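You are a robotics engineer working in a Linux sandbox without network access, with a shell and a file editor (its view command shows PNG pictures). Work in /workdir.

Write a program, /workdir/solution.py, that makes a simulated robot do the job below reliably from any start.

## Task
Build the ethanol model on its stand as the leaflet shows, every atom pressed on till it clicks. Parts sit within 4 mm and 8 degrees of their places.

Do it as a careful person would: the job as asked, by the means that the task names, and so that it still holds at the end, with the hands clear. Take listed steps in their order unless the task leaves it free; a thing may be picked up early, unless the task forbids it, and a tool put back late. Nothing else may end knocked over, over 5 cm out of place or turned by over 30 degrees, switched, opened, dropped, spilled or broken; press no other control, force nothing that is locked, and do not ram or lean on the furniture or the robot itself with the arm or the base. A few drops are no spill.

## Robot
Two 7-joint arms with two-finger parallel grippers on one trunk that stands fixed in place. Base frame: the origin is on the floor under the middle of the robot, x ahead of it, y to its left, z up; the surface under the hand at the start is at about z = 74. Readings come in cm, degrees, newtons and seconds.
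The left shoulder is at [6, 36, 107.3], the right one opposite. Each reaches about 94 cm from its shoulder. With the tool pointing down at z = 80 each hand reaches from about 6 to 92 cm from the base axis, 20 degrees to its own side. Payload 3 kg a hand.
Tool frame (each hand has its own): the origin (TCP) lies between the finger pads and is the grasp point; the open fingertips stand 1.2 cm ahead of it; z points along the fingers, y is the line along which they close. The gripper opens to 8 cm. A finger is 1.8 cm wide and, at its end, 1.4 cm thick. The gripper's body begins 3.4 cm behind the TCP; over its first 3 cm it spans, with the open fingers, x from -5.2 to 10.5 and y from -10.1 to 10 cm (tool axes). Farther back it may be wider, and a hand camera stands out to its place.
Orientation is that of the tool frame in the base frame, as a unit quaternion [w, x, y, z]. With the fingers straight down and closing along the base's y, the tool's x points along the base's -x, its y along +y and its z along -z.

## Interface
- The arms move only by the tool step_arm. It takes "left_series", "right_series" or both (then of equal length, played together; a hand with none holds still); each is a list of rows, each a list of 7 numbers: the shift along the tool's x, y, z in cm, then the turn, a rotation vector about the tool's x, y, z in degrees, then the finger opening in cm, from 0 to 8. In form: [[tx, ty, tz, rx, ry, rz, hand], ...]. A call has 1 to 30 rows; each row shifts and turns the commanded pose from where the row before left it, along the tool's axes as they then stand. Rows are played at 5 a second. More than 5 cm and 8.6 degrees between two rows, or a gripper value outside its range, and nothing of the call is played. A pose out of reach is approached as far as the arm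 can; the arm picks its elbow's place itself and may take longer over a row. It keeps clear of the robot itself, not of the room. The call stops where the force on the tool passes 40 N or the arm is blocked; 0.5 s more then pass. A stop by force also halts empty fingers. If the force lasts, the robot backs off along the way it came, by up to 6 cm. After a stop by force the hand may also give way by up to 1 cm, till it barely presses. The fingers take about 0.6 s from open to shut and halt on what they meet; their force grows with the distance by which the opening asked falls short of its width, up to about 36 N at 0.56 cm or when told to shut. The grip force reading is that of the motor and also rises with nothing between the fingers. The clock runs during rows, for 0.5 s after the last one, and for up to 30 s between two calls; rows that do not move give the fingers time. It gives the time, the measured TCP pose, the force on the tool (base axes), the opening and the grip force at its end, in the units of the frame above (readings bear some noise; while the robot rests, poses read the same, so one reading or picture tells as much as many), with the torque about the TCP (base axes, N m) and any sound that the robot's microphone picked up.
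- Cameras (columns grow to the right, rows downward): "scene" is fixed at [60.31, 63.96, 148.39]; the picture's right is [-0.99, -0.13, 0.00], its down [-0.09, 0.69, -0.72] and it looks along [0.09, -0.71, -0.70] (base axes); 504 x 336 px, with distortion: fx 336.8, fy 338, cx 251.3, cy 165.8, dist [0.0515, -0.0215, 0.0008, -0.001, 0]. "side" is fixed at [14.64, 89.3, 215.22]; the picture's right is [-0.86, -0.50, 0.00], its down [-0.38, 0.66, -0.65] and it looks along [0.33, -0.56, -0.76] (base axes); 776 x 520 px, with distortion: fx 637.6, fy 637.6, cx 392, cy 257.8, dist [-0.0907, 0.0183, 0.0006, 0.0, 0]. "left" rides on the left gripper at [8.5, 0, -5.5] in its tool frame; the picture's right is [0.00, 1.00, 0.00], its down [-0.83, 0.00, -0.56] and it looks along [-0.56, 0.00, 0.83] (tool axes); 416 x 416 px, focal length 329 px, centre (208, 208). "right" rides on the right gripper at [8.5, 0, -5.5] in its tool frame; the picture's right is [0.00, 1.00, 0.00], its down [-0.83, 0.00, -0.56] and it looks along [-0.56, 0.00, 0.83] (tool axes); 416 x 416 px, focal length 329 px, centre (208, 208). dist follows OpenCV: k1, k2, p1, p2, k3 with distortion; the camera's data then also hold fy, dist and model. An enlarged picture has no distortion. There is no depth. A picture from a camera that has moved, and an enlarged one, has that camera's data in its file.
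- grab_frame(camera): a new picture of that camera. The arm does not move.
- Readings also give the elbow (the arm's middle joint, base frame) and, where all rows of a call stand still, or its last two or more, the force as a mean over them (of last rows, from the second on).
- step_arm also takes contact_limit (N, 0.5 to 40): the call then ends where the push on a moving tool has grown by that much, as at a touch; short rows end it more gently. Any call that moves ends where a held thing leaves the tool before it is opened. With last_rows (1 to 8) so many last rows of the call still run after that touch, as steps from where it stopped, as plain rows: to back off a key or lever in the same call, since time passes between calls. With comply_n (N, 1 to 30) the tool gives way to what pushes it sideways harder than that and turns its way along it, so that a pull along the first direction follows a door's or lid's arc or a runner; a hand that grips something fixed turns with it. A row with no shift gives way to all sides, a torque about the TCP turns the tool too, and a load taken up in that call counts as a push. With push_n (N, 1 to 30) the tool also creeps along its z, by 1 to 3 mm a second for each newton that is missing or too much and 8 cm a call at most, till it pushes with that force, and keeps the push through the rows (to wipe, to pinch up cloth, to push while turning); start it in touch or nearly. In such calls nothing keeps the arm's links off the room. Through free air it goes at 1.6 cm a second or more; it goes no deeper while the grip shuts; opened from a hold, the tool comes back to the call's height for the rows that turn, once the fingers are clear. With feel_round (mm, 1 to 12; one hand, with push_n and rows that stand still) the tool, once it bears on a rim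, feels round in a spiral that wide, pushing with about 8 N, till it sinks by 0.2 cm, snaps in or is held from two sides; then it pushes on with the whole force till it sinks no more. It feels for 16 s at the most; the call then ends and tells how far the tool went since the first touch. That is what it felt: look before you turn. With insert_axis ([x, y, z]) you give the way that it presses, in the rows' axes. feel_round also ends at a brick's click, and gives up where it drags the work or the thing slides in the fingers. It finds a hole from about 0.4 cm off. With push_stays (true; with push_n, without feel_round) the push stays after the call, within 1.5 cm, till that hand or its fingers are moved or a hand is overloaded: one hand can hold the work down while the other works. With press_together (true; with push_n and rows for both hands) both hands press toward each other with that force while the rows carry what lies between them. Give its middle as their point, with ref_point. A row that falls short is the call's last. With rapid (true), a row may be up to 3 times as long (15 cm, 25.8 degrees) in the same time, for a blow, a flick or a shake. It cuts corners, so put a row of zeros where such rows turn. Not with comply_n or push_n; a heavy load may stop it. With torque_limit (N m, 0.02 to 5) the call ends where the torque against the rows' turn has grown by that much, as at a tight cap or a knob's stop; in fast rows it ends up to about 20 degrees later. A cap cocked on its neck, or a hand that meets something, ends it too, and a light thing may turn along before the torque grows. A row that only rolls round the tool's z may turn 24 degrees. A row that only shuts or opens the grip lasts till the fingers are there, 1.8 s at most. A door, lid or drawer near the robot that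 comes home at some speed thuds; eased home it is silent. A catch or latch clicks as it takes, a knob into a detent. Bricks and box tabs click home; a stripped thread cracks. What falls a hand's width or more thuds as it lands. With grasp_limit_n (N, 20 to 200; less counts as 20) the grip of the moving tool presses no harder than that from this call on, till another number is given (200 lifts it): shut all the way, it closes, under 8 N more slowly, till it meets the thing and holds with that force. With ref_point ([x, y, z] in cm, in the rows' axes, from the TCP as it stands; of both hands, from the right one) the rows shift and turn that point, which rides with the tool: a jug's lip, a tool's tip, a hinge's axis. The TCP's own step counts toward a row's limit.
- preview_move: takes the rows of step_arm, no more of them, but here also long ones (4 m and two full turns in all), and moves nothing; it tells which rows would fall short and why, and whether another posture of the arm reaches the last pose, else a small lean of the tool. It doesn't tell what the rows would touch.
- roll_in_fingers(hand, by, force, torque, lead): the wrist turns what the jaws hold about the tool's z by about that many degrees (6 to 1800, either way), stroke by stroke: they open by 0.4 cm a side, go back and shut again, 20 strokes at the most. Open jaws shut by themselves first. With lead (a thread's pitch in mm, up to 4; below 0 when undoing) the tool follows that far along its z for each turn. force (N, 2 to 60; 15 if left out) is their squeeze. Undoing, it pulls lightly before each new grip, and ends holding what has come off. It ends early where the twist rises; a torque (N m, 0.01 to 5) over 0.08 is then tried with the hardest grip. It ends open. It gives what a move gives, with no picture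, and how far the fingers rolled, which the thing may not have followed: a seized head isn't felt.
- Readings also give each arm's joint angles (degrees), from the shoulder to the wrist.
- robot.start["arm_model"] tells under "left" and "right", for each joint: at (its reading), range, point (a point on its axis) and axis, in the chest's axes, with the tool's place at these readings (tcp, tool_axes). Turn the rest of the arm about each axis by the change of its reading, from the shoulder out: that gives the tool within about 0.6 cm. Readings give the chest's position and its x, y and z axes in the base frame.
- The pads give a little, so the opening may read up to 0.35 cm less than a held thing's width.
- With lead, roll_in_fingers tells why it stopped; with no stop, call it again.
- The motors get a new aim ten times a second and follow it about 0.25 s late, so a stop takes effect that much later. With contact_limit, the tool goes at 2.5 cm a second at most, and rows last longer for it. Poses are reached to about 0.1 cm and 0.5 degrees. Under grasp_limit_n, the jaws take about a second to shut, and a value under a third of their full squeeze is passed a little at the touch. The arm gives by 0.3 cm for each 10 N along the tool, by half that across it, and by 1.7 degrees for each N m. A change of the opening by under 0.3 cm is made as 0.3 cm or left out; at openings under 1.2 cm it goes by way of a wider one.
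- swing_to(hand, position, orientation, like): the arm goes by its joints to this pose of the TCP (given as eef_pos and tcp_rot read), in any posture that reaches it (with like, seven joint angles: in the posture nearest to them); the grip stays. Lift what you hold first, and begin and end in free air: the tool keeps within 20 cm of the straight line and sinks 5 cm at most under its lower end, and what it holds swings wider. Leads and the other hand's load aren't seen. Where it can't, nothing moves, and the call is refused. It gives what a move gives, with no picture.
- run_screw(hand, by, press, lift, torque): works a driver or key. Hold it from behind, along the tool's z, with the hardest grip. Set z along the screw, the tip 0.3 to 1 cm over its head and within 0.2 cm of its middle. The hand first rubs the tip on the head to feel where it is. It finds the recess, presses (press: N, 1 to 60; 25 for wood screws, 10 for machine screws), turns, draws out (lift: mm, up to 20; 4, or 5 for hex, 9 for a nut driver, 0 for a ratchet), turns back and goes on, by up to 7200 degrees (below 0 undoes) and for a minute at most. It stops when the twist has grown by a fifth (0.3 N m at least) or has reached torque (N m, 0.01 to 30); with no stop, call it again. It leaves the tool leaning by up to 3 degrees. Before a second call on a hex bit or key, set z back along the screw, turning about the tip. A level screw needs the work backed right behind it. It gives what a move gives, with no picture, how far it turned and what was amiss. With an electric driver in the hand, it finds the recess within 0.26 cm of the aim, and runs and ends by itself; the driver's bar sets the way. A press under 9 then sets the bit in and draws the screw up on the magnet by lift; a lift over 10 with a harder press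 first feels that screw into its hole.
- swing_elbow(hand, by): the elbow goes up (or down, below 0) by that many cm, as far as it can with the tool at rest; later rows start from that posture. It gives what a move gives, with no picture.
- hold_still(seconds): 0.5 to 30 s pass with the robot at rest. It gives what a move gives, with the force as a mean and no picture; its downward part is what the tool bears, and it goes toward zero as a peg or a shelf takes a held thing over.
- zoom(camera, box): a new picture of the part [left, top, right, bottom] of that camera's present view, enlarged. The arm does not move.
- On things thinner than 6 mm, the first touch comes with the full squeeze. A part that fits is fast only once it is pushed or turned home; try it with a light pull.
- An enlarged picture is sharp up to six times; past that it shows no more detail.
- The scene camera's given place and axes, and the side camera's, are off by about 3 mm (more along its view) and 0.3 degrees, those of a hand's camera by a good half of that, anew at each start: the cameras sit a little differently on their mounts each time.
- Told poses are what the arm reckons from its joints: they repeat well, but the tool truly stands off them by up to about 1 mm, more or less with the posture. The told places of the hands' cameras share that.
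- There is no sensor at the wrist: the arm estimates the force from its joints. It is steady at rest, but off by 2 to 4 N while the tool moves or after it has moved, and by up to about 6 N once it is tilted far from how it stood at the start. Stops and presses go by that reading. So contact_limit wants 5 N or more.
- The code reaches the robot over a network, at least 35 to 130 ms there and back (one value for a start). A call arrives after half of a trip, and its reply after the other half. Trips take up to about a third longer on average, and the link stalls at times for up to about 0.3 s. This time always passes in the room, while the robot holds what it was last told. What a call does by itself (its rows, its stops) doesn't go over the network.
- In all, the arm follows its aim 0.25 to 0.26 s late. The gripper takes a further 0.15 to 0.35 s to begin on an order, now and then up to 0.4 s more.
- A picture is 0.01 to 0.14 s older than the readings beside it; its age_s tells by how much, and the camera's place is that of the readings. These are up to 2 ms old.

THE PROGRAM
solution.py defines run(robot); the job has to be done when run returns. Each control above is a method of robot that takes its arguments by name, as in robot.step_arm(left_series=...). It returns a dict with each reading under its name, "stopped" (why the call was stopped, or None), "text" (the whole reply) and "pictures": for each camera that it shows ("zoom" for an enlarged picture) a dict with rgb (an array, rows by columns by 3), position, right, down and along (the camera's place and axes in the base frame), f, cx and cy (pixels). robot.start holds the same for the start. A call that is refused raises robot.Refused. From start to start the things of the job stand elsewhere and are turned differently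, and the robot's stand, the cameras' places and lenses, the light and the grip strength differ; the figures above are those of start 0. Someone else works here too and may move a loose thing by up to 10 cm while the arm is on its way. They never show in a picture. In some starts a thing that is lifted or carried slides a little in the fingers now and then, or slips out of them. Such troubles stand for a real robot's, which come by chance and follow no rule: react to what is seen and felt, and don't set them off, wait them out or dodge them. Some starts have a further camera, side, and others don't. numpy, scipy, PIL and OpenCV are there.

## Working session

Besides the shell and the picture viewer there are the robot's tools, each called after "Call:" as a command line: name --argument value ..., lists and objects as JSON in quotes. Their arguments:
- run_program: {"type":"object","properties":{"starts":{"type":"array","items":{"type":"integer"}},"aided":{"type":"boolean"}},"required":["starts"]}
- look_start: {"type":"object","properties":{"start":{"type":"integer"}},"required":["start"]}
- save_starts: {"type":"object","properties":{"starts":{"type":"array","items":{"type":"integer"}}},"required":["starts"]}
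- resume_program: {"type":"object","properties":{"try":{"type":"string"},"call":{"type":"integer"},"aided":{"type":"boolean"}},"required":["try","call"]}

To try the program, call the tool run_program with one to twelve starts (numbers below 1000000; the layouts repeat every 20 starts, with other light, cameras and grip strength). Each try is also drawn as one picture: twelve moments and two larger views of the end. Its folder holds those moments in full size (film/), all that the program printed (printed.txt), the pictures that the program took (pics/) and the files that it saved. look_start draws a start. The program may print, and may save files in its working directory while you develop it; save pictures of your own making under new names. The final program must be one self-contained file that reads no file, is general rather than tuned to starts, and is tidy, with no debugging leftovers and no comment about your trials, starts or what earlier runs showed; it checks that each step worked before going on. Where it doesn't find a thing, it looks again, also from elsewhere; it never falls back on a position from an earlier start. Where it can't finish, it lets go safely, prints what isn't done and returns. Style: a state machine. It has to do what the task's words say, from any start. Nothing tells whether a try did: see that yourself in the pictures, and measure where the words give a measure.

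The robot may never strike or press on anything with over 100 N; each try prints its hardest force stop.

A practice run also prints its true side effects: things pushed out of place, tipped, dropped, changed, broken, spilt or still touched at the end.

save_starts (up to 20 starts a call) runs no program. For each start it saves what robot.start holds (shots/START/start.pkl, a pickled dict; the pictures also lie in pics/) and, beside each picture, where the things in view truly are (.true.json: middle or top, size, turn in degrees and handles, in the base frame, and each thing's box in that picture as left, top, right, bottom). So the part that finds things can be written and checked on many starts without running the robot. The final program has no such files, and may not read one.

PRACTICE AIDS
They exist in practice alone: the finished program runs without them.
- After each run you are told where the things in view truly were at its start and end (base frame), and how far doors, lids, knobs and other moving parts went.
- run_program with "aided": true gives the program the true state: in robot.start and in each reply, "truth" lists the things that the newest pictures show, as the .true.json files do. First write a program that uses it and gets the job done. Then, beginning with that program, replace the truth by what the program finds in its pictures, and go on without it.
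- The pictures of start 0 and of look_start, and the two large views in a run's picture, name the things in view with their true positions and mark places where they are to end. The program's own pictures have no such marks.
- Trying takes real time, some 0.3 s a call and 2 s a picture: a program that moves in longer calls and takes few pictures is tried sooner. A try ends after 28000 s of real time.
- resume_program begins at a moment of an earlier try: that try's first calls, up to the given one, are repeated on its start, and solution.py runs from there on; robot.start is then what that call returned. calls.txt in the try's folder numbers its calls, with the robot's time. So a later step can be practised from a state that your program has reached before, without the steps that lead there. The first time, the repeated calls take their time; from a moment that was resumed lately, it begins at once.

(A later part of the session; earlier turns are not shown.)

```bash
cd /workdir && cat src/e_rig.py src/f_world.py src/g_survey.py
```

```text
# ---------------------------------------------------------------- the robot

class Trouble(Exception):
    """A step did not go as planned."""


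class Rig:
    """The robot's controls, in poses of the base frame."""

    def __init__(self, robot):
        self.robot, self.reading = robot, robot.start
        chest = pose(np.array(robot.start["chest axes"]).T, robot.start["chest position"])
        self.arms = {hand: Arm(robot.start["arm_model"][hand], chest) for hand in HANDS}
        self.opening = {hand: 8.0 for hand in HANDS}
        self.camera_error = {hand: np.zeros(3) for hand in HANDS}  # of the told place, in the tool frame

    def call(self, control, **arguments):
        try:
            self.reading = getattr(self.robot, control)(**arguments)
        except self.robot.Refused as refusal:
            raise Trouble(f"{control} was refused: {refusal}") from None
        return self.reading

    def tool(self, hand):
        rot = Rotation.from_quat(np.roll(self.reading[hand + "_tcp_rot"], -1)).as_matrix()
        return pose(rot, self.reading[hand + "_eef_pos"])

    def joints(self, hand):
        return np.array(self.reading[hand + "_joint angles"])

    def width(self, hand):
        return self.reading[hand + "_width"]

    def force(self, hand):
        return np.array(self.reading[hand + "_wrist_force"])

    def slide(self, hand, goal, stride=2.0, **options):
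        """Moves the tool straight to a pose. Returns why it stopped early, or None."""
        start = self.tool(hand)
        shift, twist = place_of(goal) - place_of(start), turn_vector(rot_of(start).T @ rot_of(goal))
        count = int(np.clip(np.ceil(max(np.linalg.norm(shift) / stride, np.linalg.norm(twist) / 6)), 1, 30))
        rots = rot_of(start) @ turn(twist, np.arange(count) / count)
        rows = [[*(shift @ rot / count).tolist(), *(twist / count).tolist(), self.opening[hand]] for rot in rots]
        return self.call("step_arm", **{hand + "_series": rows}, **options)["stopped"]

    def settle(self, hand, goal, **options):
        """Slides to a pose, with small corrections till the tool reads that it is there."""
        for _ in range(3):
            stopped = self.slide(hand, goal, **options)
            if stopped or np.linalg.norm(place_of(self.tool(hand)) - place_of(goal)) < 0.04:
                break
        return stopped

    def still(self, hand, rows, **options):
        return self.call("step_arm", **{hand + "_series": [[0.0] * 6 + [self.opening[hand]]] * rows}, **options)

    def grip(self, hand, opening):
        self.opening[hand] = float(opening)
        self.still(hand, 2)

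    def swing(self, hand, q):
        goal = self.arms[hand].tool(q)
        quaternion = np.roll(Rotation.from_matrix(rot_of(goal)).as_quat(), 1)
        return self.call("swing_to", hand=hand, position=place_of(goal).tolist(), orientation=quaternion.tolist(),
                         like=q.tolist())["stopped"]

    def fingers(self, hand, margin=0.0):
        return [Box(self.tool(hand), low - margin, high + margin) for low, high in gripper_boxes(self.width(hand))[:4]]

    def look(self, hand, balls=None):
        """A picture from a hand's camera, enlarged to the spheres (x, y, z, radius) if they are given."""
        if balls is None:
            picture = self.robot.grab_frame(camera=hand)["pictures"][hand]
        else:
            local = carry(inverse(self.tool(hand) @ CAMERA), balls[:, :3])
            depth = np.maximum(local[:, 2:], 1.0)
            pixels, radii = MIDDLE + FOCAL * local[:, :2] / depth, 1.15 * FOCAL * balls[:, 3:] / depth
            low, high = (np.clip(a, 0, 2 * MIDDLE) for a in ((pixels - radii).min(0), (pixels + radii).max(0)))
            half = np.clip((high - low).max() / 2, MIDDLE / 6, MIDDLE - 1)
            middle = np.clip((low + high) / 2, half, 2 * MIDDLE - half)
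            picture = self.robot.zoom(camera=hand, box=np.r_[middle - half, middle + half].tolist())["pictures"]["zoom"]
        view = View(picture, self.fingers(hand))
        view.eye -= rot_of(self.tool(hand)) @ self.camera_error[hand]
        return view

    def calibrate(self, hand):
        """Finds where the camera truly sits on its mount, from where it sees the open fingertips."""
        view, tips, tool = self.look(hand), fingertips(self.width(hand)), self.tool(hand)
        view.covers = []
        steps = steps_to(0.7, 0.07)
        frame = best_guess(tips, tool @ pose(place=grid(steps, steps, steps)), [view], (RIM,), 0.03)
        fit = fit_part(tips, frame, [view], 0.1, freedom=(0.5, 0.01))
        if fit.share(RIM) > 0.5:
            self.camera_error[hand] += place_of(inverse(tool) @ fit.frame)


# ---------------------------------------------------------------- what the arms must keep clear of

# The stand is screwed to the table, so the furniture is given as boxes in the stand's frame.
TABLE = np.array([(-24.8, -45, -99), (47.2, 45, TABLE_TOP - FOOT_TOP)])
ROOM = np.array([
    [(-999, -999, -999), (999, 999, TABLE_TOP - FOOT_TOP)],  # table top and the robot's mount
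    [(-999, -999, -999), (999, -48, 999)],                   # right wall
    [(48, -999, -999), (999, 999, 999)],                     # far wall
    [(-27, 48, -999), (999, 999, 15)],                       # bench
    [(-27, 50, -999), (999, 999, 21)],                       # things on the bench
    [(14, 48, -999), (999, 999, 999)],                       # balance and shelf
])
HAND_BALLS = np.array([(0, -6, -8, 6.5), (0, 6, -8, 6.5), (7.5, 0, -6.5, 4.5), (0, -4.5, -1, 3), (0, 4.5, -1, 3)])


def leaflet_box(frame):
    """The easel as a slab behind its sloping face, with a margin."""
    face = frame @ pose(axes_from((13.4, 0, 26.5), X))
    return Box(face, np.array([-1.0, -22.0, -1.0]), np.array([12.0, 22.0, 30.7]))


class World:
    """What is known of the room, and how far hands and arms stay from it."""

    def __init__(self, rig):
        self.rig = rig
        self.stand, self.leaflet = None, None
        self.boards, self.built, self.loose = [], [], []

    def solids(self):
        if self.stand is None:
            return [Box(pose(place=FOOT_TOP * Z), *ROOM[0])]
        solids = [Box(self.stand, low, high) for low, high in ROOM] + self.boards
        solids.append(Part(FOOT, shifted(self.stand, (TABLE_TOP - FOOT_TOP) * Z)))
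        return solids + ([] if self.leaflet is None else [leaflet_box(self.leaflet)])

    def parts(self):
        return self.built + self.loose + ([] if self.stand is None else [Part(POST, self.stand)])

    def balls(self, hand, skip):
        """The small things and the other arm as spheres."""
        other = HANDS[1 - HANDS.index(hand)]
        arm, tool = self.rig.arms[other], self.rig.tool(other)
        robot = np.r_[arm.balls(self.rig.joints(other)), np.c_[carry(tool, HAND_BALLS[:, :3]), HAND_BALLS[:, 3]],
                      [(*(arm.points[0] - down * Z), 9.0) for down in (0, 12, 24)]] + (0, 0, 0, 3)
        return np.concatenate([robot] + [part.balls() for part in self.parts() if part is not skip])

    def gap(self, points):
        return np.min([solid.distance(points) for solid in self.solids()], 0)

    def ball_gap(self, balls, others):
        """How far sets of spheres (n, k, 4) stay from the solids and from other spheres."""
        apart = np.linalg.norm(balls[:, :, None, :3] - others[:, :3], axis=-1) - others[:, 3]
        return (np.minimum(apart.min(-1), self.gap(balls[..., :3])) - balls[..., 3]).min(1)

    def arm_gap(self, hand, q):
        return self.ball_gap(self.rig.arms[hand].balls(q), self.balls(hand, None))

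    def hand_gap(self, hand, tools, opening, skip=None, finger_weight=1.0):
        """How far the gripper stays from everything but one part, at many tool poses."""
        points, on_finger = gripper_points(opening)
        gaps = self.gap(carry(tools, points))
        gap = np.where(on_finger, finger_weight * gaps, gaps).min(1)
        shoulder = self.rig.arms[hand].points[0]
        balls = np.r_[self.balls(hand, skip), [(*(shoulder - down * Z), 10.0) for down in (0, 12, 24)]]
        local = carry(inverse(tools), balls[:, :3])
        which, ball = np.nonzero((np.linalg.norm(local + 6 * Z, axis=-1) < 17 + balls[:, 3]) & (gap > -3)[:, None])
        boxes = gripper_boxes(opening)
        gaps = box_distance(local[which, ball][:, None], boxes[:, 0], boxes[:, 1]) - balls[ball, 3:]
        gaps[:, :4] *= finger_weight
        np.minimum.at(gap, which, gaps.min(1))
        return gap

    def body_gap(self, hand, q, held):
        """How far arm, gripper and what it holds (a part in the tool frame) stay from everything."""
        tools = self.rig.arms[hand].tool(q)
        gap = np.minimum(self.arm_gap(hand, q), self.hand_gap(hand, tools, self.rig.width(hand)))
        if held is not None:
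            balls = held.balls()
            balls = np.dstack([carry(tools, balls[:, :3]), np.tile(balls[:, 3], (len(q), 1))])
            gap = np.minimum(gap, self.ball_gap(balls, self.balls(hand, None)))
        return gap


# ---------------------------------------------------------------- finding things in overview pictures

CELL = 0.25   # of the maps onto which pictures are laid
APART = 0.25  # how far pictures from different hand poses disagree on a place


class Map:
    """A picture laid onto a level plane round a place, its colours as multiples of the table top's."""

    def __init__(self, view, middle, z):
        steps = np.arange(-48, 48, CELL)
        self.points = (grid(steps, steps, [0.0]) + (middle[0], middle[1], z)).reshape(len(steps), -1, 3)
        pixels = view.project(self.points)
        self.seen = view.inside(pixels)
        colours = np.maximum(sample(view.smooth(0.8), pixels), 1.0)
        near = self.seen & (np.abs(self.points - middle)[..., :2].max(-1) < 24)
        colours /= np.median(colours[near] if near.any() else colours[0], 0)
        bare = self.seen & (colours.max(-1) < 1.12 * colours.min(-1)) & (np.abs(np.log(colours[..., 1])) < 0.4)
        weight = np.where(bare, 1.0, 0.001).astype(np.float32)[..., None]
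        local = cv2.GaussianBlur(np.dstack([np.where(bare[..., None], colours, 1) * weight, weight]), (0, 0), 4 / CELL)
        red, green, blue = np.moveaxis(colours * local[..., 3:] / local[..., :3], -1, 0)
        self.blue = self.seen & (blue > 1.3 * red)
        self.red = self.seen & (red > 2.2 * green)
        self.wood = self.seen & (red > 1.6 * blue) & (green > 1.15 * blue) & (green > 0.4) & ~self.red
        self.black = self.seen & (np.maximum(red, np.maximum(green, blue)) < 0.6) & ~self.blue & (red < 1.5 * blue)
        self.white = self.seen & (np.minimum(red, np.minimum(green, blue)) > 1.1)

    def share(self, mask, radius):
        """How much of the disc round each cell the mask fills."""
        size = 2 * round(radius / CELL) + 1
        disc = cv2.getStructuringElement(cv2.MORPH_ELLIPSE, (size, size)).astype(np.float32)
        return cv2.filter2D(mask.astype(np.float32), -1, disc / disc.sum())

    def spots(self, mask, radius, least=0.5):
        """The places and scores of round patches of about this radius."""
        score = self.share(mask, 0.8 * radius) - np.maximum(self.share(mask, 2 * radius) - 0.3, 0)
        score = cv2.GaussianBlur(score, (0, 0), 0.2 * radius / CELL)
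        peaks = (score > least) & (score == cv2.dilate(score, np.ones((7, 7))))
        return list(zip(self.points[peaks], score[peaks]))


def levelled(frame, z):
    return pose(turn(Z, azimuth_of(frame[:3, 0])), (frame[0, 3], frame[1, 3], z))


def find_stand(views):
    """The stand's pose, from its blue foot and the label on it, or None."""
    maps = [Map(view, np.array([55.0, -10.0, 0.0]), FOOT_TOP) for view in views]
    spots = [spot for each in maps for spot in each.spots(each.blue, FOOT.stick)]
    for place, _ in sorted(spots, key=lambda spot: -spot[1]):
        guesses = pose(place=place) @ level_poses(steps_to(1.5, 0.3), steps_to(1.5, 0.3), np.arange(0, 360, 6))
        fit = fit_part(LABEL, best_guess(LABEL, guesses, views, (RIM,), 0.2), views, 0.4, freedom=(0.5, 2.0), apart=0.2)
        if fit.share(RIM) > 0.6:
            return levelled(fit.frame, FOOT_TOP)
    return None


def find_leaflet(views, stand):
    """The pose of the leaflet's lower edge, or None."""
    guesses = levelled(stand, TABLE_TOP) @ level_poses(17 + steps_to(21, 1.5), steps_to(30, 1.5), steps_to(42, 3))
    frame = best_guess(LEAFLET, guesses, views, (RIM,), 0.7)
    frame = best_guess(LEAFLET, frame @ level_poses(steps_to(3, 0.5), steps_to(3, 0.5), steps_to(9, 1)), views, (RIM,), 0.25)
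    fit = fit_part(LEAFLET, frame, views, 0.6, freedom=(1.0, 1.0), apart=0.3)
    return levelled(fit.frame, TABLE_TOP) if fit.share(RIM) > 0.45 else None


def on_table(points, stand, margin=0.5):
    return Box(stand, *TABLE).distance(points * (1, 1, 0) + 60 * Z) < -margin


def find_boards(views, stand):
    maps = [Map(view, place_of(stand), BOARD_TOP) for view in views]
    points = maps[0].points
    wood = np.any([each.wood for each in maps], 0) & on_table(points, stand)
    wood = cv2.morphologyEx(wood.astype(np.uint8), cv2.MORPH_OPEN, np.ones((5, 5), np.uint8))
    count, labels = cv2.connectedComponents(wood)
    boards = []
    for patch in (points[labels == label] for label in range(1, count)):
        if len(patch) * CELL ** 2 > 30:
            middle, size, yaw = cv2.minAreaRect(patch[:, :2].astype(np.float32))
            half = np.r_[np.array(size) / 2 + 0.2, 0]
            boards.append(Box(pose(turn(Z, yaw), (*middle, BOARD_TOP)), -half - 2 * Z, half))
    return boards


def find_spots(views, stand):
    """The kinds and places of round patches that may be atoms; the two carbons look alike here."""
    found = []
    label = carry(stand, np.mean(LABEL.lines, (0, 1))[None])[0]
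    for colour, kind, z in (("red", OXYGEN, 77.0), ("black", PEGGED, 77.0), ("white", HYDROGEN, 76.4)):
        maps = [Map(view, place_of(stand), z) for view in views]
        spots = [spot for each in maps for spot in each.spots(getattr(each, colour), kind.radius)]
        for place, _ in sorted(spots, key=lambda spot: -spot[1]):
            if on_table(place, stand, 2.5) and not (kind is HYDROGEN and np.linalg.norm(place - label) < 3.5):
                found.append((kind, place))
    return found


def find_atom(kind, place, views):
    """The atom that enlarged pictures show near a place, or None. Its holes are not looked for."""
    ball = find_ball(Part(kind, pose(axes_from(-Z), place)), views, 1.6, APART)
    if ball.share(BALL) < 0.55:
        return None
    pegs = direction(*grid(np.arange(0, 360, 3), np.arange(-24, 37, 6)).T)
    frame = best_guess(kind, pose(axes_from(pegs, Z), place_of(ball.frame)), views, (PEG,), 0.1, ball.offsets)
    fit = fit_part(kind, frame, views, 0.3, (BALL, PEG), (1.0, 5.0), APART, ball.offsets)
    if fit.share(PEG) > 0.55:
        return Part(kind, pose(axes_from(fit.frame[:3, 2], Z), place_of(fit.frame)))
    return Part(PLAIN, ball.frame) if kind is PEGGED else None


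def find_holes(part, views):
    """Turns a part so that its holes lie where the pictures show them.

    Returns the best pose, and the directions of the holes that are still in doubt (none once it is sure).
    """
    kind = part.kind
    ball = fit_part(kind, part.frame, views, 0.5, (BALL, PEG), (1.0, 5.0), APART)
    if kind.stick:
        guesses, doubt = ball.frame @ pose(turn(Z, np.arange(0, 360, 2))), 0.0
    else:
        axes = np.concatenate([direction(np.arange(0, 360, 6 / max(np.sin(np.radians(tilt)), 0.01)), tilt - 90)
                               for tilt in range(0, 181, 6)])
        rots = (axes_from(axes)[:, None] @ turn(Z, np.arange(0, 120, 4))).reshape(-1, 3, 3)
        guesses, doubt = pose(rots, place_of(ball.frame)), 6.0 * (rots[:, 2, 2] > -0.99)
    scores = support(kind, guesses, views, (RIM,), 0.06, ball.offsets) - doubt
    fit = fit_part(kind, guesses[scores.argmax()], views, 0.2, freedom=(1.0, 5.0), apart=APART, offsets=ball.offsets)
    rivals = rot_of(guesses[scores > scores.max() - 4])
    twists = [np.linalg.norm(turn_vector(rot_of(fit.frame).T @ rivals @ turn(Z, spin)), axis=1) for spin in kind.spins]
    if np.min(twists, 0).max() < 25 and fit.matched[RIM] >= 18:
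        return fit.frame, np.zeros((0, 3))
    return fit.frame, (rivals @ np.array([hole.axis for hole in kind.holes]).T).swapaxes(1, 2).reshape(-1, 3)
```

```bash
cd /workdir && cat src/h_plan.py
```

```text
# ---------------------------------------------------------------- planning

AHEAD = 0.35       # a held ball's middle lies this far ahead of the TCP
STAND_OFF = 5.5    # straight moves to and from lying parts are this long,
RUN_IN = 3.2       # the one to a hole this long,
WAY_OUT = 3.8      # and the one away from a part that was let go this long
PLAY = 1.1         # the open fingers leave this much room round a ball
LAY_COST = 6.0     # of laying a part down to grip it anew
ROLLS = 36


def opening_for(kind):
    return 2 * kind.radius + PLAY


def gap_cost(gap):
    return np.where(gap > 0.3, 1.0 / np.maximum(gap, 0.3), np.inf)


def aimed(eyes, point, up=Z):
    """Tool poses that put the camera at the eyes, looking at a point, with the fingers toward `up`."""
    along = unit(point - eyes)
    return pose(axes_from(along, np.cross(up, along)), eyes) @ inverse(CAMERA)


def all_holds(kind):
    """Poses of a part in the tool frame, by pitch, slant and roll, and whether the gripper leaves room for them."""
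    pitch, slant, roll = grid(np.arange(-170, 181, 10), steps_to(40, 10), np.arange(ROLLS) * 360 / ROLLS).T
    holds = pose(turn(Y, pitch) @ turn(X, slant) @ turn(Z, roll), AHEAD * Z)
    if not kind.stick:
        return holds, np.ones(len(holds), bool)
    peg, boxes = kind.balls()[1:], gripper_boxes(2 * kind.radius)
    gaps = box_distance(carry(holds, peg[:, :3])[:, :, None], boxes[:, 0], boxes[:, 1]) - peg[:, 3:]
    return holds, (gaps.min((1, 2)) > 0.1) & (np.abs(pitch) <= 110)


def hold_cost(kind, holds):
    """How ill a hold suits pressing the part on: the camera must see its peg and one ring."""
    peg = holds[:, :3, 2]
    pitch = np.degrees(np.arctan2(peg[:, 0], peg[:, 2]))
    cost = np.where((pitch > 5) & (pitch < 115) & (np.abs(peg[:, 1]) < 0.6), 4 * peg[:, 1] ** 2, np.inf)
    rings = np.array([hole.axis for hole in kind.holes if hole.shade > 0])
    if len(rings):
        eyes = place_of(inverse(holds) @ CAMERA)
        facing = np.sum(unit(eyes[:, None] - kind.mouth * rings) * rings, -1).max(1)
        cost = cost + np.where(facing > 0.35, 3 * np.maximum(0.75 - facing, 0), np.inf)
    return cost


def rest_costs(kind, holds):
    """For every rest (rows) and hold (columns): the cost of the gripper's nearness to a bare table."""
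    points, on_finger = gripper_points(opening_for(kind))
    points = carry(inverse(holds), points).astype(np.float32)
    weights = np.where(on_finger, 3, 1).astype(np.float32)
    return np.array([gap_cost(((points @ up + kind.radius) * weights).min(1))
                     for up in kind.rests()[:, 2].astype(np.float32)])


@dataclass
class Visit:
    """A pose for the tool, the posture in which the arm stands off from it, and their cost."""
    hand: str
    tool: np.ndarray
    posture: np.ndarray
    cost: float


class Planner:
    def __init__(self, rig, world):
        self.rig, self.world = rig, world
        self.random = np.random.default_rng(0)

    def rate(self, hand, tools, ways, opening, skip=None):
        """Costs of tool poses that are reached and left by straight ways (shifts), and postures to start in."""
        arm, world = self.rig.arms[hand], self.world
        costs, postures = np.full(len(tools), np.inf), np.zeros((len(tools), 7))
        ways = [np.broadcast_to(way, (len(tools), 3)) for way in ways]
        live, gap = np.arange(len(tools)), np.full(len(tools), np.inf)
        for shift in [0 * place_of(tools)] + [share * way for way in ways for share in (0.3, 0.65, 1)]:
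            if len(live):
                gap[live] = np.minimum(gap[live], world.hand_gap(hand, shifted(tools, shift)[live], opening, skip, 3))
                live = live[gap[live] > 0.3]
        if not len(live):
            return costs, postures
        seeds = arm.seeds(tools[live])
        which = np.repeat(live, seeds.shape[1])
        q, ok = arm.solve(tools[which], seeds.reshape(-1, 7))
        if not ok.any():
            return costs, postures
        which, q = which[ok], q[ok]
        cost, room, start = arm.awkwardness(q), world.arm_gap(hand, q), q
        for way in ways[::-1]:
            start, ok = arm.solve(shifted(tools[which], way[which]), q, 10, relax=False)
            cost = np.where(ok & (np.abs(start - q).max(1) < 25), np.maximum(cost, arm.awkwardness(start)), np.inf)
            room = np.minimum(room, world.arm_gap(hand, start))
        cost = cost + gap_cost(gap[which]) + 2 * gap_cost(room - 0.5)
        order = np.argsort(-cost)
        costs[which[order]], postures[which[order]] = cost[order], start[order]
        return costs, postures

    def best(self, hand, tools, rating, extra=0.0):
        costs, postures = rating
        i = (costs + extra).argmin()
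        return Visit(hand, tools[i], postures[i], (costs + extra)[i])

    def rate_picks(self, hand, kind, tools, skip=None):
        return self.rate(hand, tools, [-STAND_OFF * tools[:, :3, 2], STAND_OFF * Z], opening_for(kind), skip)

    def rate_presses(self, hand, kind, tools, goal):
        ways = [-RUN_IN * goal[:3, 2], -WAY_OUT * tools[:, :3, 2]]
        return self.rate(hand, tools, ways, opening_for(kind))

    def press(self, hand, held, goal):
        """The best way to bring a held part to its goal."""
        kind = held.kind
        tools = goal @ pose(turn(Z, np.array(kind.spins, float))) @ inverse(held.frame)
        return self.best(hand, tools, self.rate_presses(hand, kind, tools, goal), hold_cost(kind, held.frame[None]))

    def lay(self, hand, held, prospects):
        """The best way to lay a held part on a free spot of the table, ready for its next grip."""
        kind, world = held.kind, self.world
        spots = carry(world.stand, grid(np.arange(-14, 23, 4), np.arange(-34, 35, 4), [TABLE_TOP - FOOT_TOP + kind.radius]))
        balls = np.concatenate([part.balls() for part in world.parts()])
        others = np.linalg.norm((spots[:, None] - balls[:, :3])[..., :2], axis=-1) - balls[:, 3]
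        room = np.min([solid.distance(spots - kind.radius * Z) for solid in world.solids()[1:]] + [others.min(1)], 0)
        free = np.argsort(self.random.uniform(0, 2, len(spots)) - np.minimum(room, 10))[:20]
        spot, yaw = grid(free, np.arange(0, 360, 30)).T
        worth = rest_costs(kind, held.frame[None])[:, 0] + prospects.of_rests
        visits = []
        for rest in np.argsort(worth)[:3]:
            frames = pose(turn(Z, yaw) @ kind.rests()[rest], spots[spot])
            next_hand, next_hold = prospects.next_grip(rest)
            later = self.rate_picks(next_hand, kind, frames @ inverse(next_hold))[0]
            tools = frames @ inverse(held.frame)
            rating = self.rate(hand, tools, [STAND_OFF * Z, -WAY_OUT * tools[:, :3, 2]], opening_for(kind))
            extra = min(worth[rest], 99) + np.minimum(later, 20) + 3 * gap_cost(room[spot] - kind.tip)
            visits.append(self.best(hand, tools, rating, extra))
        return min(visits, key=lambda visit: visit.cost)

    def vantage(self, part, holes, views):
        """The best pose for looking at those of a part's possible holes that no view has faced yet."""
        middle = place_of(part.frame)
        unseen = holes[np.all([holes @ unit(view.eye - middle) < 0.55 for view in views], 0)]
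        holes = unseen if len(unseen) else holes
        bearings = direction(*grid(np.arange(0, 360, 20), [18, 30, 45, 65]).T)
        worth = np.mean(np.clip(bearings @ holes.T, 0.3, 0.8) - 0.3, 1)
        covers = [other for other in self.world.parts() if other is not part] + self.world.solids()
        sights = middle + bearings[:, None] * np.arange(3, 24)[:, None]
        worth[np.min([cover.distance(sights).min(1) for cover in covers], 0) < part.kind.radius] = 0
        if not worth.max() > 0:
            raise Trouble(f"the {part.kind.name}'s holes cannot be looked at")
        good = np.nonzero(worth > 0.4 * worth.max())[0]
        tools = aimed(middle + 25 * bearings[good], middle)[:, None] @ CAMERA @ pose(turn(Z, np.arange(0, 360, 45)))
        tools = (tools @ inverse(CAMERA)).reshape(-1, 4, 4)
        extra = np.repeat(10 * (1 - worth[good] / worth.max()), 8)
        visits = [self.best(hand, tools, self.rate(hand, tools, [], 8.0), extra) for hand in HANDS]
        return min(visits, key=lambda visit: visit.cost)

    def is_free(self, hand, start, end, held, ends):
        """Whether the joints can go straight between two postures. Near the `ends` less room will do."""
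        arm = self.rig.arms[hand]
        q = np.linspace(start, end, 2 + int(np.abs(end - start).max() / 2))
        places = place_of(arm.tool(q))
        need = np.min([np.minimum(gap - 0.4 + 0.2 * np.linalg.norm(places - place, axis=1), 3.0) for place, gap in ends], 0)
        return bool(np.all(self.world.body_gap(hand, q, held) > need))

    def ends_of(self, hand, postures, held):
        return list(zip(place_of(self.rig.arms[hand].tool(postures)), self.world.body_gap(hand, postures, held)))

    def route(self, hand, goal, held):
        """Postures that lead the arm to the goal posture clear of everything."""
        arm, start = self.rig.arms[hand], self.rig.joints(hand)
        both = np.array([start, goal])
        ends, known = self.ends_of(hand, both, held), {}
        if self.is_free(hand, start, goal, held, ends):
            return [goal]
        nodes = both
        for spread in (1.0, 2.0, 3.0):
            q = start + np.clip(self.random.uniform(-0.4, 1.4, (80, 1)), 0, 1) * (goal - start)
            shifts = self.random.normal(0, 4 * spread, (80, 3)) + np.outer(self.random.uniform(2, 22, 80), (-0.3, 0, 1))
            q = arm.solve(shifted(arm.tool(q), shifts), q, 6, relax=False)[0]
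            nodes = np.r_[nodes, q[self.world.body_gap(hand, q, held) > 3]]
            lengths = 15 + np.linalg.norm((nodes[:, None] - nodes) * (2, 2, 1.5, 1.5, 0.8, 0.8, 0.6), axis=-1)
            for (a, b), free in known.items():
                lengths[a, b] *= free
            for _ in range(150):
                before = dijkstra(lengths, indices=0, return_predecessors=True)[1]
                if before[1] < 0:
                    break
                path = [1]
                while path[0] != 0:
                    path.insert(0, before[path[0]])
                for a, b in zip(path, path[1:]):
                    if (a, b) not in known:
                        known[a, b] = self.is_free(hand, nodes[a], nodes[b], held, ends)
                    if not known[a, b]:
                        lengths[a, b] = 0
                        break
                else:
                    return list(nodes[path[1:]])
        raise Trouble(f"no free way was found for the {hand} arm")


class Prospects:
    """For one step: what it costs to finish it from each hold and from each way of lying on the table."""

    def __init__(self, planner, kind, goal):
        self.planner, self.kind = planner, kind
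        self.holds, self.possible = all_holds(kind)
        suits = np.where(self.possible, hold_cost(kind, self.holds), np.inf)
        live = np.isfinite(suits)
        self.of_pressing = {}
        for hand in HANDS:
            costs = suits.copy()
            costs[live] += planner.rate_presses(hand, kind, goal @ inverse(self.holds[live]), goal)[0]
            alike = costs.reshape(-1, len(kind.spins), ROLLS // len(kind.spins))
            self.of_pressing[hand] = np.broadcast_to(alike.min(1, keepdims=True), alike.shape).ravel()
        self.near_table = np.where(self.possible, rest_costs(kind, self.holds), np.inf)
        self.of_holds = np.minimum(*self.of_pressing.values())
        for _ in range(3):
            self.of_rests = (self.near_table + self.of_holds).min(1)
            self.of_laying = LAY_COST + (self.near_table + self.of_rests[:, None]).min(0)
            self.of_holds = np.minimum(self.of_holds, self.of_laying)

    def next_grip(self, rest):
        i = (self.near_table[rest] + self.of_holds).argmin()
        return min(HANDS[::-1], key=lambda hand: self.of_pressing[hand][i]), self.holds[i]

    def pick(self, part, shunned):
        """The best grip on a lying part. Tool poses near the shunned ones are avoided."""
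        visits = []
        for hand in HANDS:
            later = np.minimum(self.of_pressing[hand], self.of_laying)
            tools = part.frame @ inverse(self.holds)
            live = np.isfinite(later) & (tools[:, 2, 2] < -0.5)
            if live.any():
                tools, later = tools[live], later[live]
                for tool in shunned:
                    later = later + 3 * (np.abs(tools - tool).max((1, 2)) < 0.4)
                visits.append(self.planner.best(hand, tools, self.planner.rate_picks(hand, self.kind, tools, part), later))
        return min(visits, key=lambda visit: visit.cost, default=Visit(None, None, None, np.inf))
```

```bash
cd /workdir && cat src/i_job.py; cat dev/hook.py dev/dbg.py
```

```text
# ---------------------------------------------------------------- the job

@dataclass
class Step:
    kind: Kind
    parent: int          # the step whose atom this one is pressed onto; None for the post
    outward: np.ndarray  # from the parent to this atom, in the stand's frame
    facing: np.ndarray   # the side on which its first hole ends up


STEPS = (
    Step(PLAIN, None, Z, Y),
    *(Step(HYDROGEN, 0, direction(azimuth, 90 - BOND), Z) for azimuth in (-30, 90, -150)),
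    Step(PEGGED, 0, Z, -Y),
    Step(OXYGEN, 4, direction(-90, BOND - 90), Z),
    *(Step(HYDROGEN, 4, direction(azimuth, BOND - 90), Z) for azimuth in (30, 150)),
    Step(HYDROGEN, 5, Z, X),
)
# Where the left camera stands and looks, from the stand; the right one mirrors it. The first is the hands' rest.
LOOKOUTS = (((-34, 30, 53), (-2, 16)), ((-14, 20, 50), (10, 24)), ((-16, 24, 46), (-12, 24)), ((-8, 18, 52), (10, 0)))
HOVER = 1.9   # a held part waits this far short of its seat while it is measured
TRIES = 7     # for one step


class Job:
    """The state machine: each state is a method that returns the next state."""

    def __init__(self, robot):
        self.rig = Rig(robot)
        self.world = World(self.rig)
        self.planner = Planner(self.rig, self.world)
        self.posts = dict.fromkeys(HANDS)  # the lookout at which each hand stands, if any
        self.lookout = 0
        self.hand = self.part = self.visit = self.prospects = None
        self.held = None       # the part in the fingers, in the tool frame
        self.base = None       # what it goes onto, as the working hand sees it
        self.way_out = None    # a tool pose back in free air
        self.no_atoms, self.shunned = [], []
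        self.tries = self.misses = 0

    def run(self):
        state = self.begin
        while state:
            try:
                state = state()
            except Trouble as trouble:
                print(f"Step {len(self.world.built) + 1}: {trouble}.")
                self.tries += 1
                state = self.recover if self.tries < TRIES else self.give_up

    @property
    def step(self):
        return STEPS[len(self.world.built)]

    # ---- states

    def begin(self):
        """Finds the stand, which also tells where the furniture is."""
        self.go_to_lookout(self.lookout)
        for hand in HANDS:
            self.rig.calibrate(hand)
        self.world.stand = find_stand(self.overview())
        if self.world.stand is None:
            self.lookout = (self.lookout + 1) % len(LOOKOUTS)
            raise Trouble("the stand is not in sight")
        self.lookout = 0
        self.go_to_lookout(0)
        views = [self.rig.look(hand, np.array([[*place_of(self.world.stand) + 3 * Z, 8.0]])) for hand in HANDS]
        label = fit_part(LABEL, self.world.stand, views, 0.5, freedom=(0.5, 2.0), apart=APART)
        if label.share(RIM) > 0.6:
            self.world.stand = levelled(shifted(label.frame, np.mean(label.offsets, 0)), FOOT_TOP)
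        return self.survey

    def survey(self):
        """Brings the leaflet, the boards and the loose atoms up to date."""
        self.go_to_lookout(self.lookout)
        world, views = self.world, self.overview()
        leaflet = find_leaflet(views, world.stand)
        world.leaflet = world.leaflet if leaflet is None else leaflet
        for view in views:
            if world.leaflet is not None:
                view.blank(leaflet_box(world.leaflet).corners())
            for *middle, radius in (ball for part in world.built for ball in part.balls(0.4)):
                view.blank(middle + radius * direction(*grid(np.arange(0, 360, 30), np.arange(-75, 76, 30)).T))
        if self.lookout == 0:
            world.boards = find_boards(views, world.stand)
        spots = find_spots(views, world.stand)
        world.loose = [part for part in world.loose if not any(view.inside(view.project(place_of(part.frame))) for view in views)
                       or any(kind.radius == part.kind.radius and part.distance(place) < 0.3 for kind, place in spots)]
        for kind, place in spots:
            if (all(part.distance(place) > 0.8 for part in world.loose)
                    and all(np.linalg.norm(place - other) > 1.5 for other in self.no_atoms)):
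                self.examine(kind, place, [hand for hand, view in zip(HANDS, views) if view.inside(view.project(place))])
        if not any(part.kind is self.step.kind for part in world.loose):
            self.lookout = (self.lookout + 1) % len(LOOKOUTS)
            raise Trouble(f"no loose {self.step.kind.name} is in sight")
        self.lookout = 0
        return self.choose

    def choose(self):
        """Picks the atom, the hand and the grip."""
        kind = self.step.kind
        parts = [part for part in self.world.loose if part.kind is kind]
        if kind.holes:
            parts = parts[:1]
            self.inspect(parts[0])
        self.go_to_lookout(0)
        self.base = Part(POST, self.world.stand) if self.step.parent is None else self.world.built[self.step.parent]
        self.prospects = Prospects(self.planner, kind, self.goal())
        options = []
        for part in sorted(parts, key=lambda part: part.frame[0, 3]):
            options.append((self.prospects.pick(part, self.shunned), part))
            if options[-1][0].cost < self.prospects.of_holds.min() + 2:
                break
        self.visit, self.part = min(options, key=lambda option: option[0].cost)
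        if not np.isfinite(self.visit.cost):
            raise Trouble(f"no grip on the {kind.name} was found")
        self.hand = self.visit.hand
        return self.fetch

    def fetch(self):
        """Closes in on the atom by sight, grips it and lifts it."""
        rig, hand, part = self.rig, self.hand, self.part
        hold = inverse(self.visit.tool) @ part.frame
        rig.grip(hand, opening_for(part.kind))
        self.travel(hand, self.visit.posture)
        self.way_out = rig.tool(hand)
        views = []
        for short, reach in ((1.3, 1.2), (0.0, 0.4)):
            views.append(self.look_at(hand, part, 0.7))
            fit = find_again(part, views, reach, 12)
            if fit is None or np.linalg.norm(place_of(fit.frame) - place_of(part.frame)) > 0.8:
                raise Trouble(f"the {part.kind.name} is no longer where it was")
            part.frame = fit.frame
            tool = pose(rot_of(self.visit.tool), place_of(part.frame) - (AHEAD + short) * self.visit.tool[:3, 2])
            self.move(tool, stride=0.5 if short else 0.25, contact_limit=8)
        self.shunned.append(self.visit.tool)
        rig.grip(hand, 0)
        hold = inverse(rig.tool(hand)) @ part.frame
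        hold[1, 3] = 0
        self.held = Part(part.kind, hold)
        self.world.loose.remove(part)
        self.way_out = shifted(rig.tool(hand), STAND_OFF * Z)
        self.check_hold()
        self.back_out()
        self.measure_held()
        return self.bring

    def bring(self):
        """Carries the atom to the model, unless it must first be gripped another way."""
        self.visit = self.planner.press(self.hand, self.held, self.goal())
        instead = LAY_COST + (rest_costs(self.held.kind, self.held.frame[None])[:, 0] + self.prospects.of_rests).min()
        if not np.isfinite(self.visit.cost) or self.visit.cost > instead + 2:
            return self.lay_down
        self.travel(self.hand, self.visit.posture)
        self.way_out, self.misses = self.rig.tool(self.hand), 0
        self.measure_held()
        return self.align

    def lay_down(self):
        """Lays the held atom on the table, turned for a better grip."""
        self.visit = self.planner.lay(self.hand, self.held, self.prospects)
        if not np.isfinite(self.visit.cost):
            raise Trouble("no free spot on the table is within reach")
        self.travel(self.hand, self.visit.posture)
        self.way_out = self.rig.tool(self.hand)
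        self.measure_held()
        tool = self.visit.tool
        lowest = min(z - radius for *_, z, radius in Part(self.held.kind, tool @ self.held.frame).balls())
        tool = shifted(tool, (TABLE_TOP - lowest) * Z)
        self.move(shifted(tool, 0.7 * Z), contact_limit=8)
        self.rig.slide(self.hand, shifted(tool, -0.05 * Z), stride=0.08, contact_limit=5)
        self.let_go()
        return self.survey

    def align(self):
        """Lines the peg up with its hole, both measured by the same camera."""
        for _ in range(4):
            seat = self.seat()
            if not np.isfinite(self.planner.rate_presses(self.hand, self.held.kind, seat[None], self.goal())[0][0]):
                raise Trouble("the atom cannot be pressed on as it now sits in the fingers")
            self.move(shifted(seat, -HOVER * self.goal()[:3, 2]), contact_limit=8)
            self.measure_held()
            self.measure_base()
            change = inverse(seat) @ self.seat()
            if np.linalg.norm(place_of(change)) < 0.35 and np.linalg.norm(turn_vector(rot_of(change))) < 4:
                self.move(shifted(self.seat(), -(HOVER - 0.5) * self.goal()[:3, 2]), contact_limit=8)
                return self.press
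        raise Trouble("the peg and its hole do not line up")

    def press(self):
        """Feeds the peg into the hole, then pushes till it clicks."""
        rig, hand, seat, inward = self.rig, self.hand, self.seat(), self.goal()[:3, 2]
        axis = (inward @ rot_of(seat)).tolist()
        rig.slide(hand, shifted(seat, -0.15 * inward), stride=0.12, contact_limit=6)
        for push in (14, 20, 25, 30):
            self.check_hold()
            if "snap" in rig.reading["text"]:
                return self.release
            short = (place_of(seat) - place_of(rig.tool(hand))) @ inward
            if short < -0.8 or (short > 0.6 and not self.misses):
                break
            feel = {"feel_round": 4} if short > 0.6 else {"comply_n": 2}
            rig.still(hand, 6, push_n=push, insert_axis=axis, **feel)
        if "snap" in rig.reading["text"]:
            return self.release
        self.misses += 1
        if self.misses > 2:
            raise Trouble("the atom does not click on")
        self.move(shifted(rig.tool(hand), -HOVER * inward))
        self.measure_held()
        return self.align

    def release(self):
        """Lets go, and checks that the atom stays in its place."""
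        part = Part(self.held.kind, self.rig.tool(self.hand) @ self.held.frame)
        part.frame = pose(rot_of(part.frame), place_of(self.goal()))
        self.let_go()
        fit = find_again(part, [self.look_at(self.hand, part, 0.5)], 0.5, 4)
        if fit is None:
            raise Trouble(f"the {part.kind.name} did not stay on")
        self.world.built.append(Part(part.kind, self.goal()))
        self.tries, self.shunned = 0, []
        return self.survey if len(self.world.built) < len(STEPS) else self.finish

    def finish(self):
        self.go_to_lookout(0)
        print("The ethanol model is built.")

    def recover(self):
        """Gets back into free air, with empty fingers, and forgets what may have moved."""
        if self.held and not self.holding():
            self.held = None
        if self.held:
            self.back_out()
            return self.lay_down
        if self.way_out is not None:
            self.rig.grip(self.hand, opening_for(self.part.kind))
            self.back_out()
        if len(self.world.built) == len(STEPS):
            return self.finish
        if self.lookout == 0:
            self.world.loose = []
        self.no_atoms = []
        return self.begin if self.world.stand is None else self.survey

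    def give_up(self):
        """Puts down what is held, takes the hands away and tells what is left to do."""
        for action in (self.back_out, self.lay_down, lambda: self.go_to_lookout(0)):
            try:
                if self.held or action != self.lay_down:
                    action()
            except Trouble as trouble:
                print(f"While stopping: {trouble}.")
        missing = [step.kind.name for step in STEPS[len(self.world.built):]]
        print("Not done: " + (", ".join(missing) + " not pressed on." if missing else "the hands are not put away."))

    # ---- where the atom is to go

    def goal(self):
        """The pose of this step's atom once it sits on its base."""
        step, base = self.step, self.base
        outward, facing = rot_of(self.world.stand) @ step.outward, rot_of(self.world.stand) @ step.facing
        if base.kind is POST:
            return pose(axes_from(-outward, facing), place_of(base.frame) + SEAT * outward)
        outward = max((rot_of(base.frame) @ hole.axis for hole in base.kind.holes), key=outward.dot)
        return pose(axes_from(-outward, facing), place_of(base.frame) + (base.kind.mouth + step.kind.shoulder) * outward)

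    def seat(self):
        """The tool pose, nearest to the present one, in which the held atom sits at its goal."""
        tools = self.goal() @ pose(turn(Z, np.array(self.held.kind.spins, float))) @ inverse(self.held.frame)
        return tools[np.sum(rot_of(tools) * rot_of(self.rig.tool(self.hand)), (1, 2)).argmax()]

    # ---- looking

    def overview(self):
        views = [self.rig.look(hand) for hand in HANDS]
        for view in views:
            for finger in view.covers:
                view.blank(finger.corners())
        return views

    def look_at(self, hand, part, margin):
        view = self.rig.look(hand, part.balls(margin))
        view.covers += [other for other in self.world.parts() if other is not part]
        return view

    def examine(self, kind, place, hands):
        """Looks closely at a patch of an atom's colour, and notes what it is."""
        views = [self.rig.look(hand, np.array([[*place, kind.tip + 0.8]])) for hand in hands]
        part = find_atom(kind, place, views)
        if part is None or any(other.distance(place_of(part.frame)) < 0 for other in self.world.loose):
            self.no_atoms.append(place)
        else:
            self.world.loose.append(part)

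    def inspect(self, part):
        """Finds how the atom's holes lie, from new sides if need be."""
        views = [self.look_at(hand, part, 0.5) for hand in HANDS]
        for _ in range(5):
            part.frame, doubtful = find_holes(part, views)
            if not len(doubtful):
                return
            visit = self.planner.vantage(part, doubtful, views)
            if not np.isfinite(visit.cost):
                break
            self.travel(visit.hand, visit.posture)
            views.append(self.look_at(visit.hand, part, 0.5))
        raise Trouble(f"the {part.kind.name}'s holes were not made out")

    def measure_held(self):
        """Finds how the atom now sits in the fingers."""
        self.check_hold()
        tool = self.rig.tool(self.hand)
        part = Part(self.held.kind, tool @ self.held.frame)
        fit = find_again(part, [self.look_at(self.hand, part, 0.4)], 0.8, 28)
        if fit is None:
            raise Trouble(f"the {part.kind.name} was not made out in the fingers")
        self.held = Part(part.kind, inverse(tool) @ fit.frame)

    def measure_base(self):
        """Finds the post, or the atom with the hole, beside the held one."""
        kind, frame = self.base.kind, self.base.frame
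        middle = place_of(frame) + (POST.shoulder - 0.5) * Z * (kind is POST)
        view = self.rig.look(self.hand, np.array([[*middle, 2.6]]))
        view.covers += [Part(self.held.kind, self.rig.tool(self.hand) @ self.held.frame)]
        view.covers += [part for i, part in enumerate(self.world.built) if i != self.step.parent]
        fit = fit_part(kind, frame, [view], 0.5, freedom=(0.15, 0.01 if kind is POST else 1.5))
        if fit.share(PEG if kind is POST else BALL) < 0.5:
            raise Trouble(f"the {kind.name} was not made out")
        self.base = Part(kind, fit.frame)

    # ---- moving

    def holding(self):
        return abs(self.rig.width(self.hand) - 2 * self.held.kind.radius + 0.1) < 0.45

    def check_hold(self):
        if self.held and not self.holding():
            raise Trouble(f"the {self.held.kind.name} is not in the fingers")

    def check_move(self, stopped):
        self.check_hold()
        if stopped:
            raise Trouble(f"a move was stopped ({stopped})")

    def move(self, tool, **options):
        self.check_move(self.rig.settle(self.hand, tool, **options))

    def back_out(self):
        if self.way_out is not None:
            tool, self.way_out = self.way_out, None
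            self.check_move(self.rig.slide(self.hand, tool, stride=1.0))

    def let_go(self):
        tool = self.rig.tool(self.hand)
        self.rig.grip(self.hand, opening_for(self.held.kind))
        self.held, self.way_out = None, shifted(tool, -WAY_OUT * tool[:3, 2])
        self.back_out()

    def travel(self, hand, goal):
        """Swings an arm to a posture, in legs short enough that the robot keeps to the planned way."""
        self.posts[hand] = None
        for q in self.planner.route(hand, goal, self.held if hand == self.hand else None):
            start = self.rig.joints(hand)
            legs = 1 + int(np.max(np.abs(q - start) / (70, 50, 70, 60, 110, 80, 200)))
            for leg in np.linspace(start, q, legs + 1)[1:]:
                self.check_move(self.rig.swing(hand, leg))

    def go_to_lookout(self, number):
        stand = np.array([55.0, -12.0, FOOT_TOP]) if self.world.stand is None else place_of(self.world.stand)
        eye, sight = LOOKOUTS[number]
        for hand in sorted(HANDS, key=lambda hand: self.posts[hand] is not None):
            side = np.array([1, 1 if hand == "left" else -1, 1])
            place = stand * (1, number > 0, 1) + side * eye
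            place[0] = max(place[0], 24)
            if self.posts[hand] is None or np.linalg.norm(self.posts[hand] - place) > 1:
                rolls = np.array([0.0, -30, 30, -60, 60])
                tools = aimed(place, stand + side * (*sight, 0)) @ CAMERA @ pose(turn(Z, rolls)) @ inverse(CAMERA)
                visit = self.planner.best(hand, tools, self.planner.rate(hand, tools, [], 8.0), np.abs(rolls) / 5)
                if not np.isfinite(visit.cost):
                    raise Trouble(f"the {hand} hand cannot get to its lookout")
                self.travel(hand, visit.posture)
                if self.rig.opening[hand] < 8 and not self.held:
                    self.rig.grip(hand, 8)
                self.posts[hand] = place


def run(robot):
    Job(robot).run()

# ======== development logging
import pickle,time,traceback
LOG=open('log.txt','w'); CNT=[0]; JOB=[None]
def L(*a): print(*a,file=LOG,flush=True)
def extra(r): return [l for l in r['text'].split('\n') if not l.startswith(('left','right','chest','clock'))]
def dH(h):
    p=h[:3,2]; return f'pos{rr(h[:3,3])} pitch{np.degrees(np.arctan2(p[0],p[2])):.1f} slant{np.degrees(np.arcsin(p[1])):.1f} roll{azimuth_of((axes_from(p,X).T@h[:3,0])):.1f}'
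_call=Rig.call
def call(s,control,**a):
    r=_call(s,control,**a); h=a.get('hand') or ('left' if 'left_series' in a else 'right')
    o={k:v for k,v in a.items() if k in('push_n','feel_round','contact_limit')}
    d='' if control!='swing_to' else f' dq{np.abs(s.joints(h)-a["like"]).max():.0f}'
    L(f'      {control[:5]} {h[0]} t{r["clock"]:.0f}',rr(r[h+'_eef_pos']),'F',rr(s.force(h),0),'w',r[h+'_width'],o or '',d,r['stopped'] or '',[e for e in extra(r) if e.strip()] or '')
    return r
Rig.call=call
def snap(tag,kind,views,fit,args):
    CNT[0]+=1
    offs=fit.offsets if fit is not None else [np.zeros(3)]*len(views)
    fr=fit.frame if fit is not None else args[0]
    cv2.imwrite(f'f{CNT[0]:03d}_{tag}.jpg',np.hstack([cv2.resize(draw(v,[Part(kind,shifted(fr,o))]),(416,416)) for v,o in zip(views,offs)]))
    st=[{**v.__dict__,'rgb':v.rgb.astype(np.uint8),'covers':[(c.kind.name,c.frame) if isinstance(c,Part) else (c.frame,c.low,c.high) for c in v.covers]} for v in views]
    pickle.dump((kind.name,st,args),open(f'f{CNT[0]:03d}_{tag}.pkl','wb'))
    return CNT[0]
def sh(f): return '' if f is None else f'{f.matched.astype(int).tolist()}/{f.seen.astype(int).tolist()}'
_again=find_again
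def find_again(part,views,*a,**k):
    f=_again(part,views,*a,**k); n=snap('again',part.kind,views,f,(part.frame,a,k))
    L(f'    again#{n}',part.kind.name[:3],None if f is None else (rr(place_of(f.frame)),'d',rr(place_of(f.frame)-place_of(part.frame)),'turn',rr(turn_vector(rot_of(part.frame).T@rot_of(f.frame)),1)),sh(f)); return f
_atom=find_atom
def find_atom(kind,place,views):
    p=_atom(kind,place,views); f=p and fit_part(p.kind,p.frame,views,.5,(BALL,PEG),(1,5),APART); n=snap('atom',p.kind if p else kind,views,f,(pose(place=place),))
    L(f'    atom#{n}',kind.name[:3],rr(place,1),p and (p.kind.name[:3],rr(place_of(p.frame),1),rr(azimuth_of(p.frame[:3,2]),0),rr(np.degrees(np.arcsin(p.frame[2,2])),0)),sh(f)); return p
_holes=find_holes
def find_holes(part,views):
    fr,d=_holes(part,views); f=fit_part(part.kind,fr,views,.5,freedom=(1,.01),apart=APART); n=snap('holes',part.kind,views,f,(part.frame,))
    L(f'    holes#{n}',part.kind.name[:3],'x',rr(fr[:3,0]),'z',rr(fr[:3,2]),'doubt',len(d),sh(f)); return fr,d
_fit=fit_part; LAST=[None]
def fit_part(kind,frame,views,*a,**k):
    f=_fit(kind,frame,views,*a,**k); LAST[0]=(kind,frame,views,f); return f
_mb=Job.measure_base
def measure_base(s):
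    try: _mb(s)
    finally:
        kind,fr,views,f=LAST[0]; n=snap('base',kind,views,f,(fr,))
        L(f'    base#{n}',rr(place_of(f.frame)),'d',rr(place_of(f.frame)-place_of(fr)),'turn',rr(turn_vector(rot_of(f.frame)@rot_of(fr).T),1),sh(f))
Job.measure_base=measure_base
_mh=Job.measure_held
def measure_held(s): _mh(s); L('    held',dH(s.held.frame))
Job.measure_held=measure_held
def wrap(name):
    f=getattr(Job,name)
    def g(s):
        L(f'{name} step{len(s.world.built)+1} t{s.rig.reading["clock"]:.0f} real{time.time()-T0:.0f}')
        try: r=f(s)
        except Trouble as e: L('  TROUBLE',e); raise
        if name=='choose': L('    plan',s.hand,rr(s.visit.cost,1),dH(inverse(s.visit.tool)@s.part.frame),rr(s.visit.posture,0))
        if name in('bring','lay_down'): L('    visit',rr(s.visit.cost,1),rr(s.visit.posture,0))
        if name=='begin': L('    cam',{h:rr(v) for h,v in s.rig.camera_error.items()},rr(place_of(s.world.stand)),rr(azimuth_of(s.world.stand[:3,0])))
        if name=='align': L('    seat',rr(place_of(s.seat())),'in',rr(s.goal()[:3,2]))
        if name=='release' and STOP and len(s.world.built)>=STOP: return None
        return r
    setattr(Job,name,g)
for n_ in 'begin survey choose fetch bring lay_down align press release finish recover give_up'.split(): wrap(n_)
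T0=time.time()
def run(robot):
    try: Job(robot).run()
    except Exception: L(traceback.format_exc()); print(traceback.format_exc()[-600:])
    print('real',round(time.time()-T0))
def draw(view,parts,k=1.0):
    im=cv2.resize(view.rgb[:,:,::-1].astype(np.uint8),None,fx=k,fy=k,interpolation=cv2.INTER_CUBIC)
    for p in parts:
        pts,_,ok,g,_=(a[0] for a in outline(p.kind,((view.eye-place_of(p.frame))@rot_of(p.frame))[None]))
        pts=carry(p.frame,pts); ok=ok&view.clear_of(pts,[p],-0.03); cl=view.clear_of(pts,view.covers,0.05)
        for u,c in zip(view.project(pts)[ok],cl[ok]):
            if abs(u).max()<2000: cv2.circle(im,(int(((u[0]+.5)*k-.5)*16),int(((u[1]+.5)*k-.5)*16)),10,(0,255,0) if c else (255,0,255),-1,cv2.LINE_AA,4)
    return im
def rr(a,n=2): return np.round(np.asarray(a,float),n).tolist()
```

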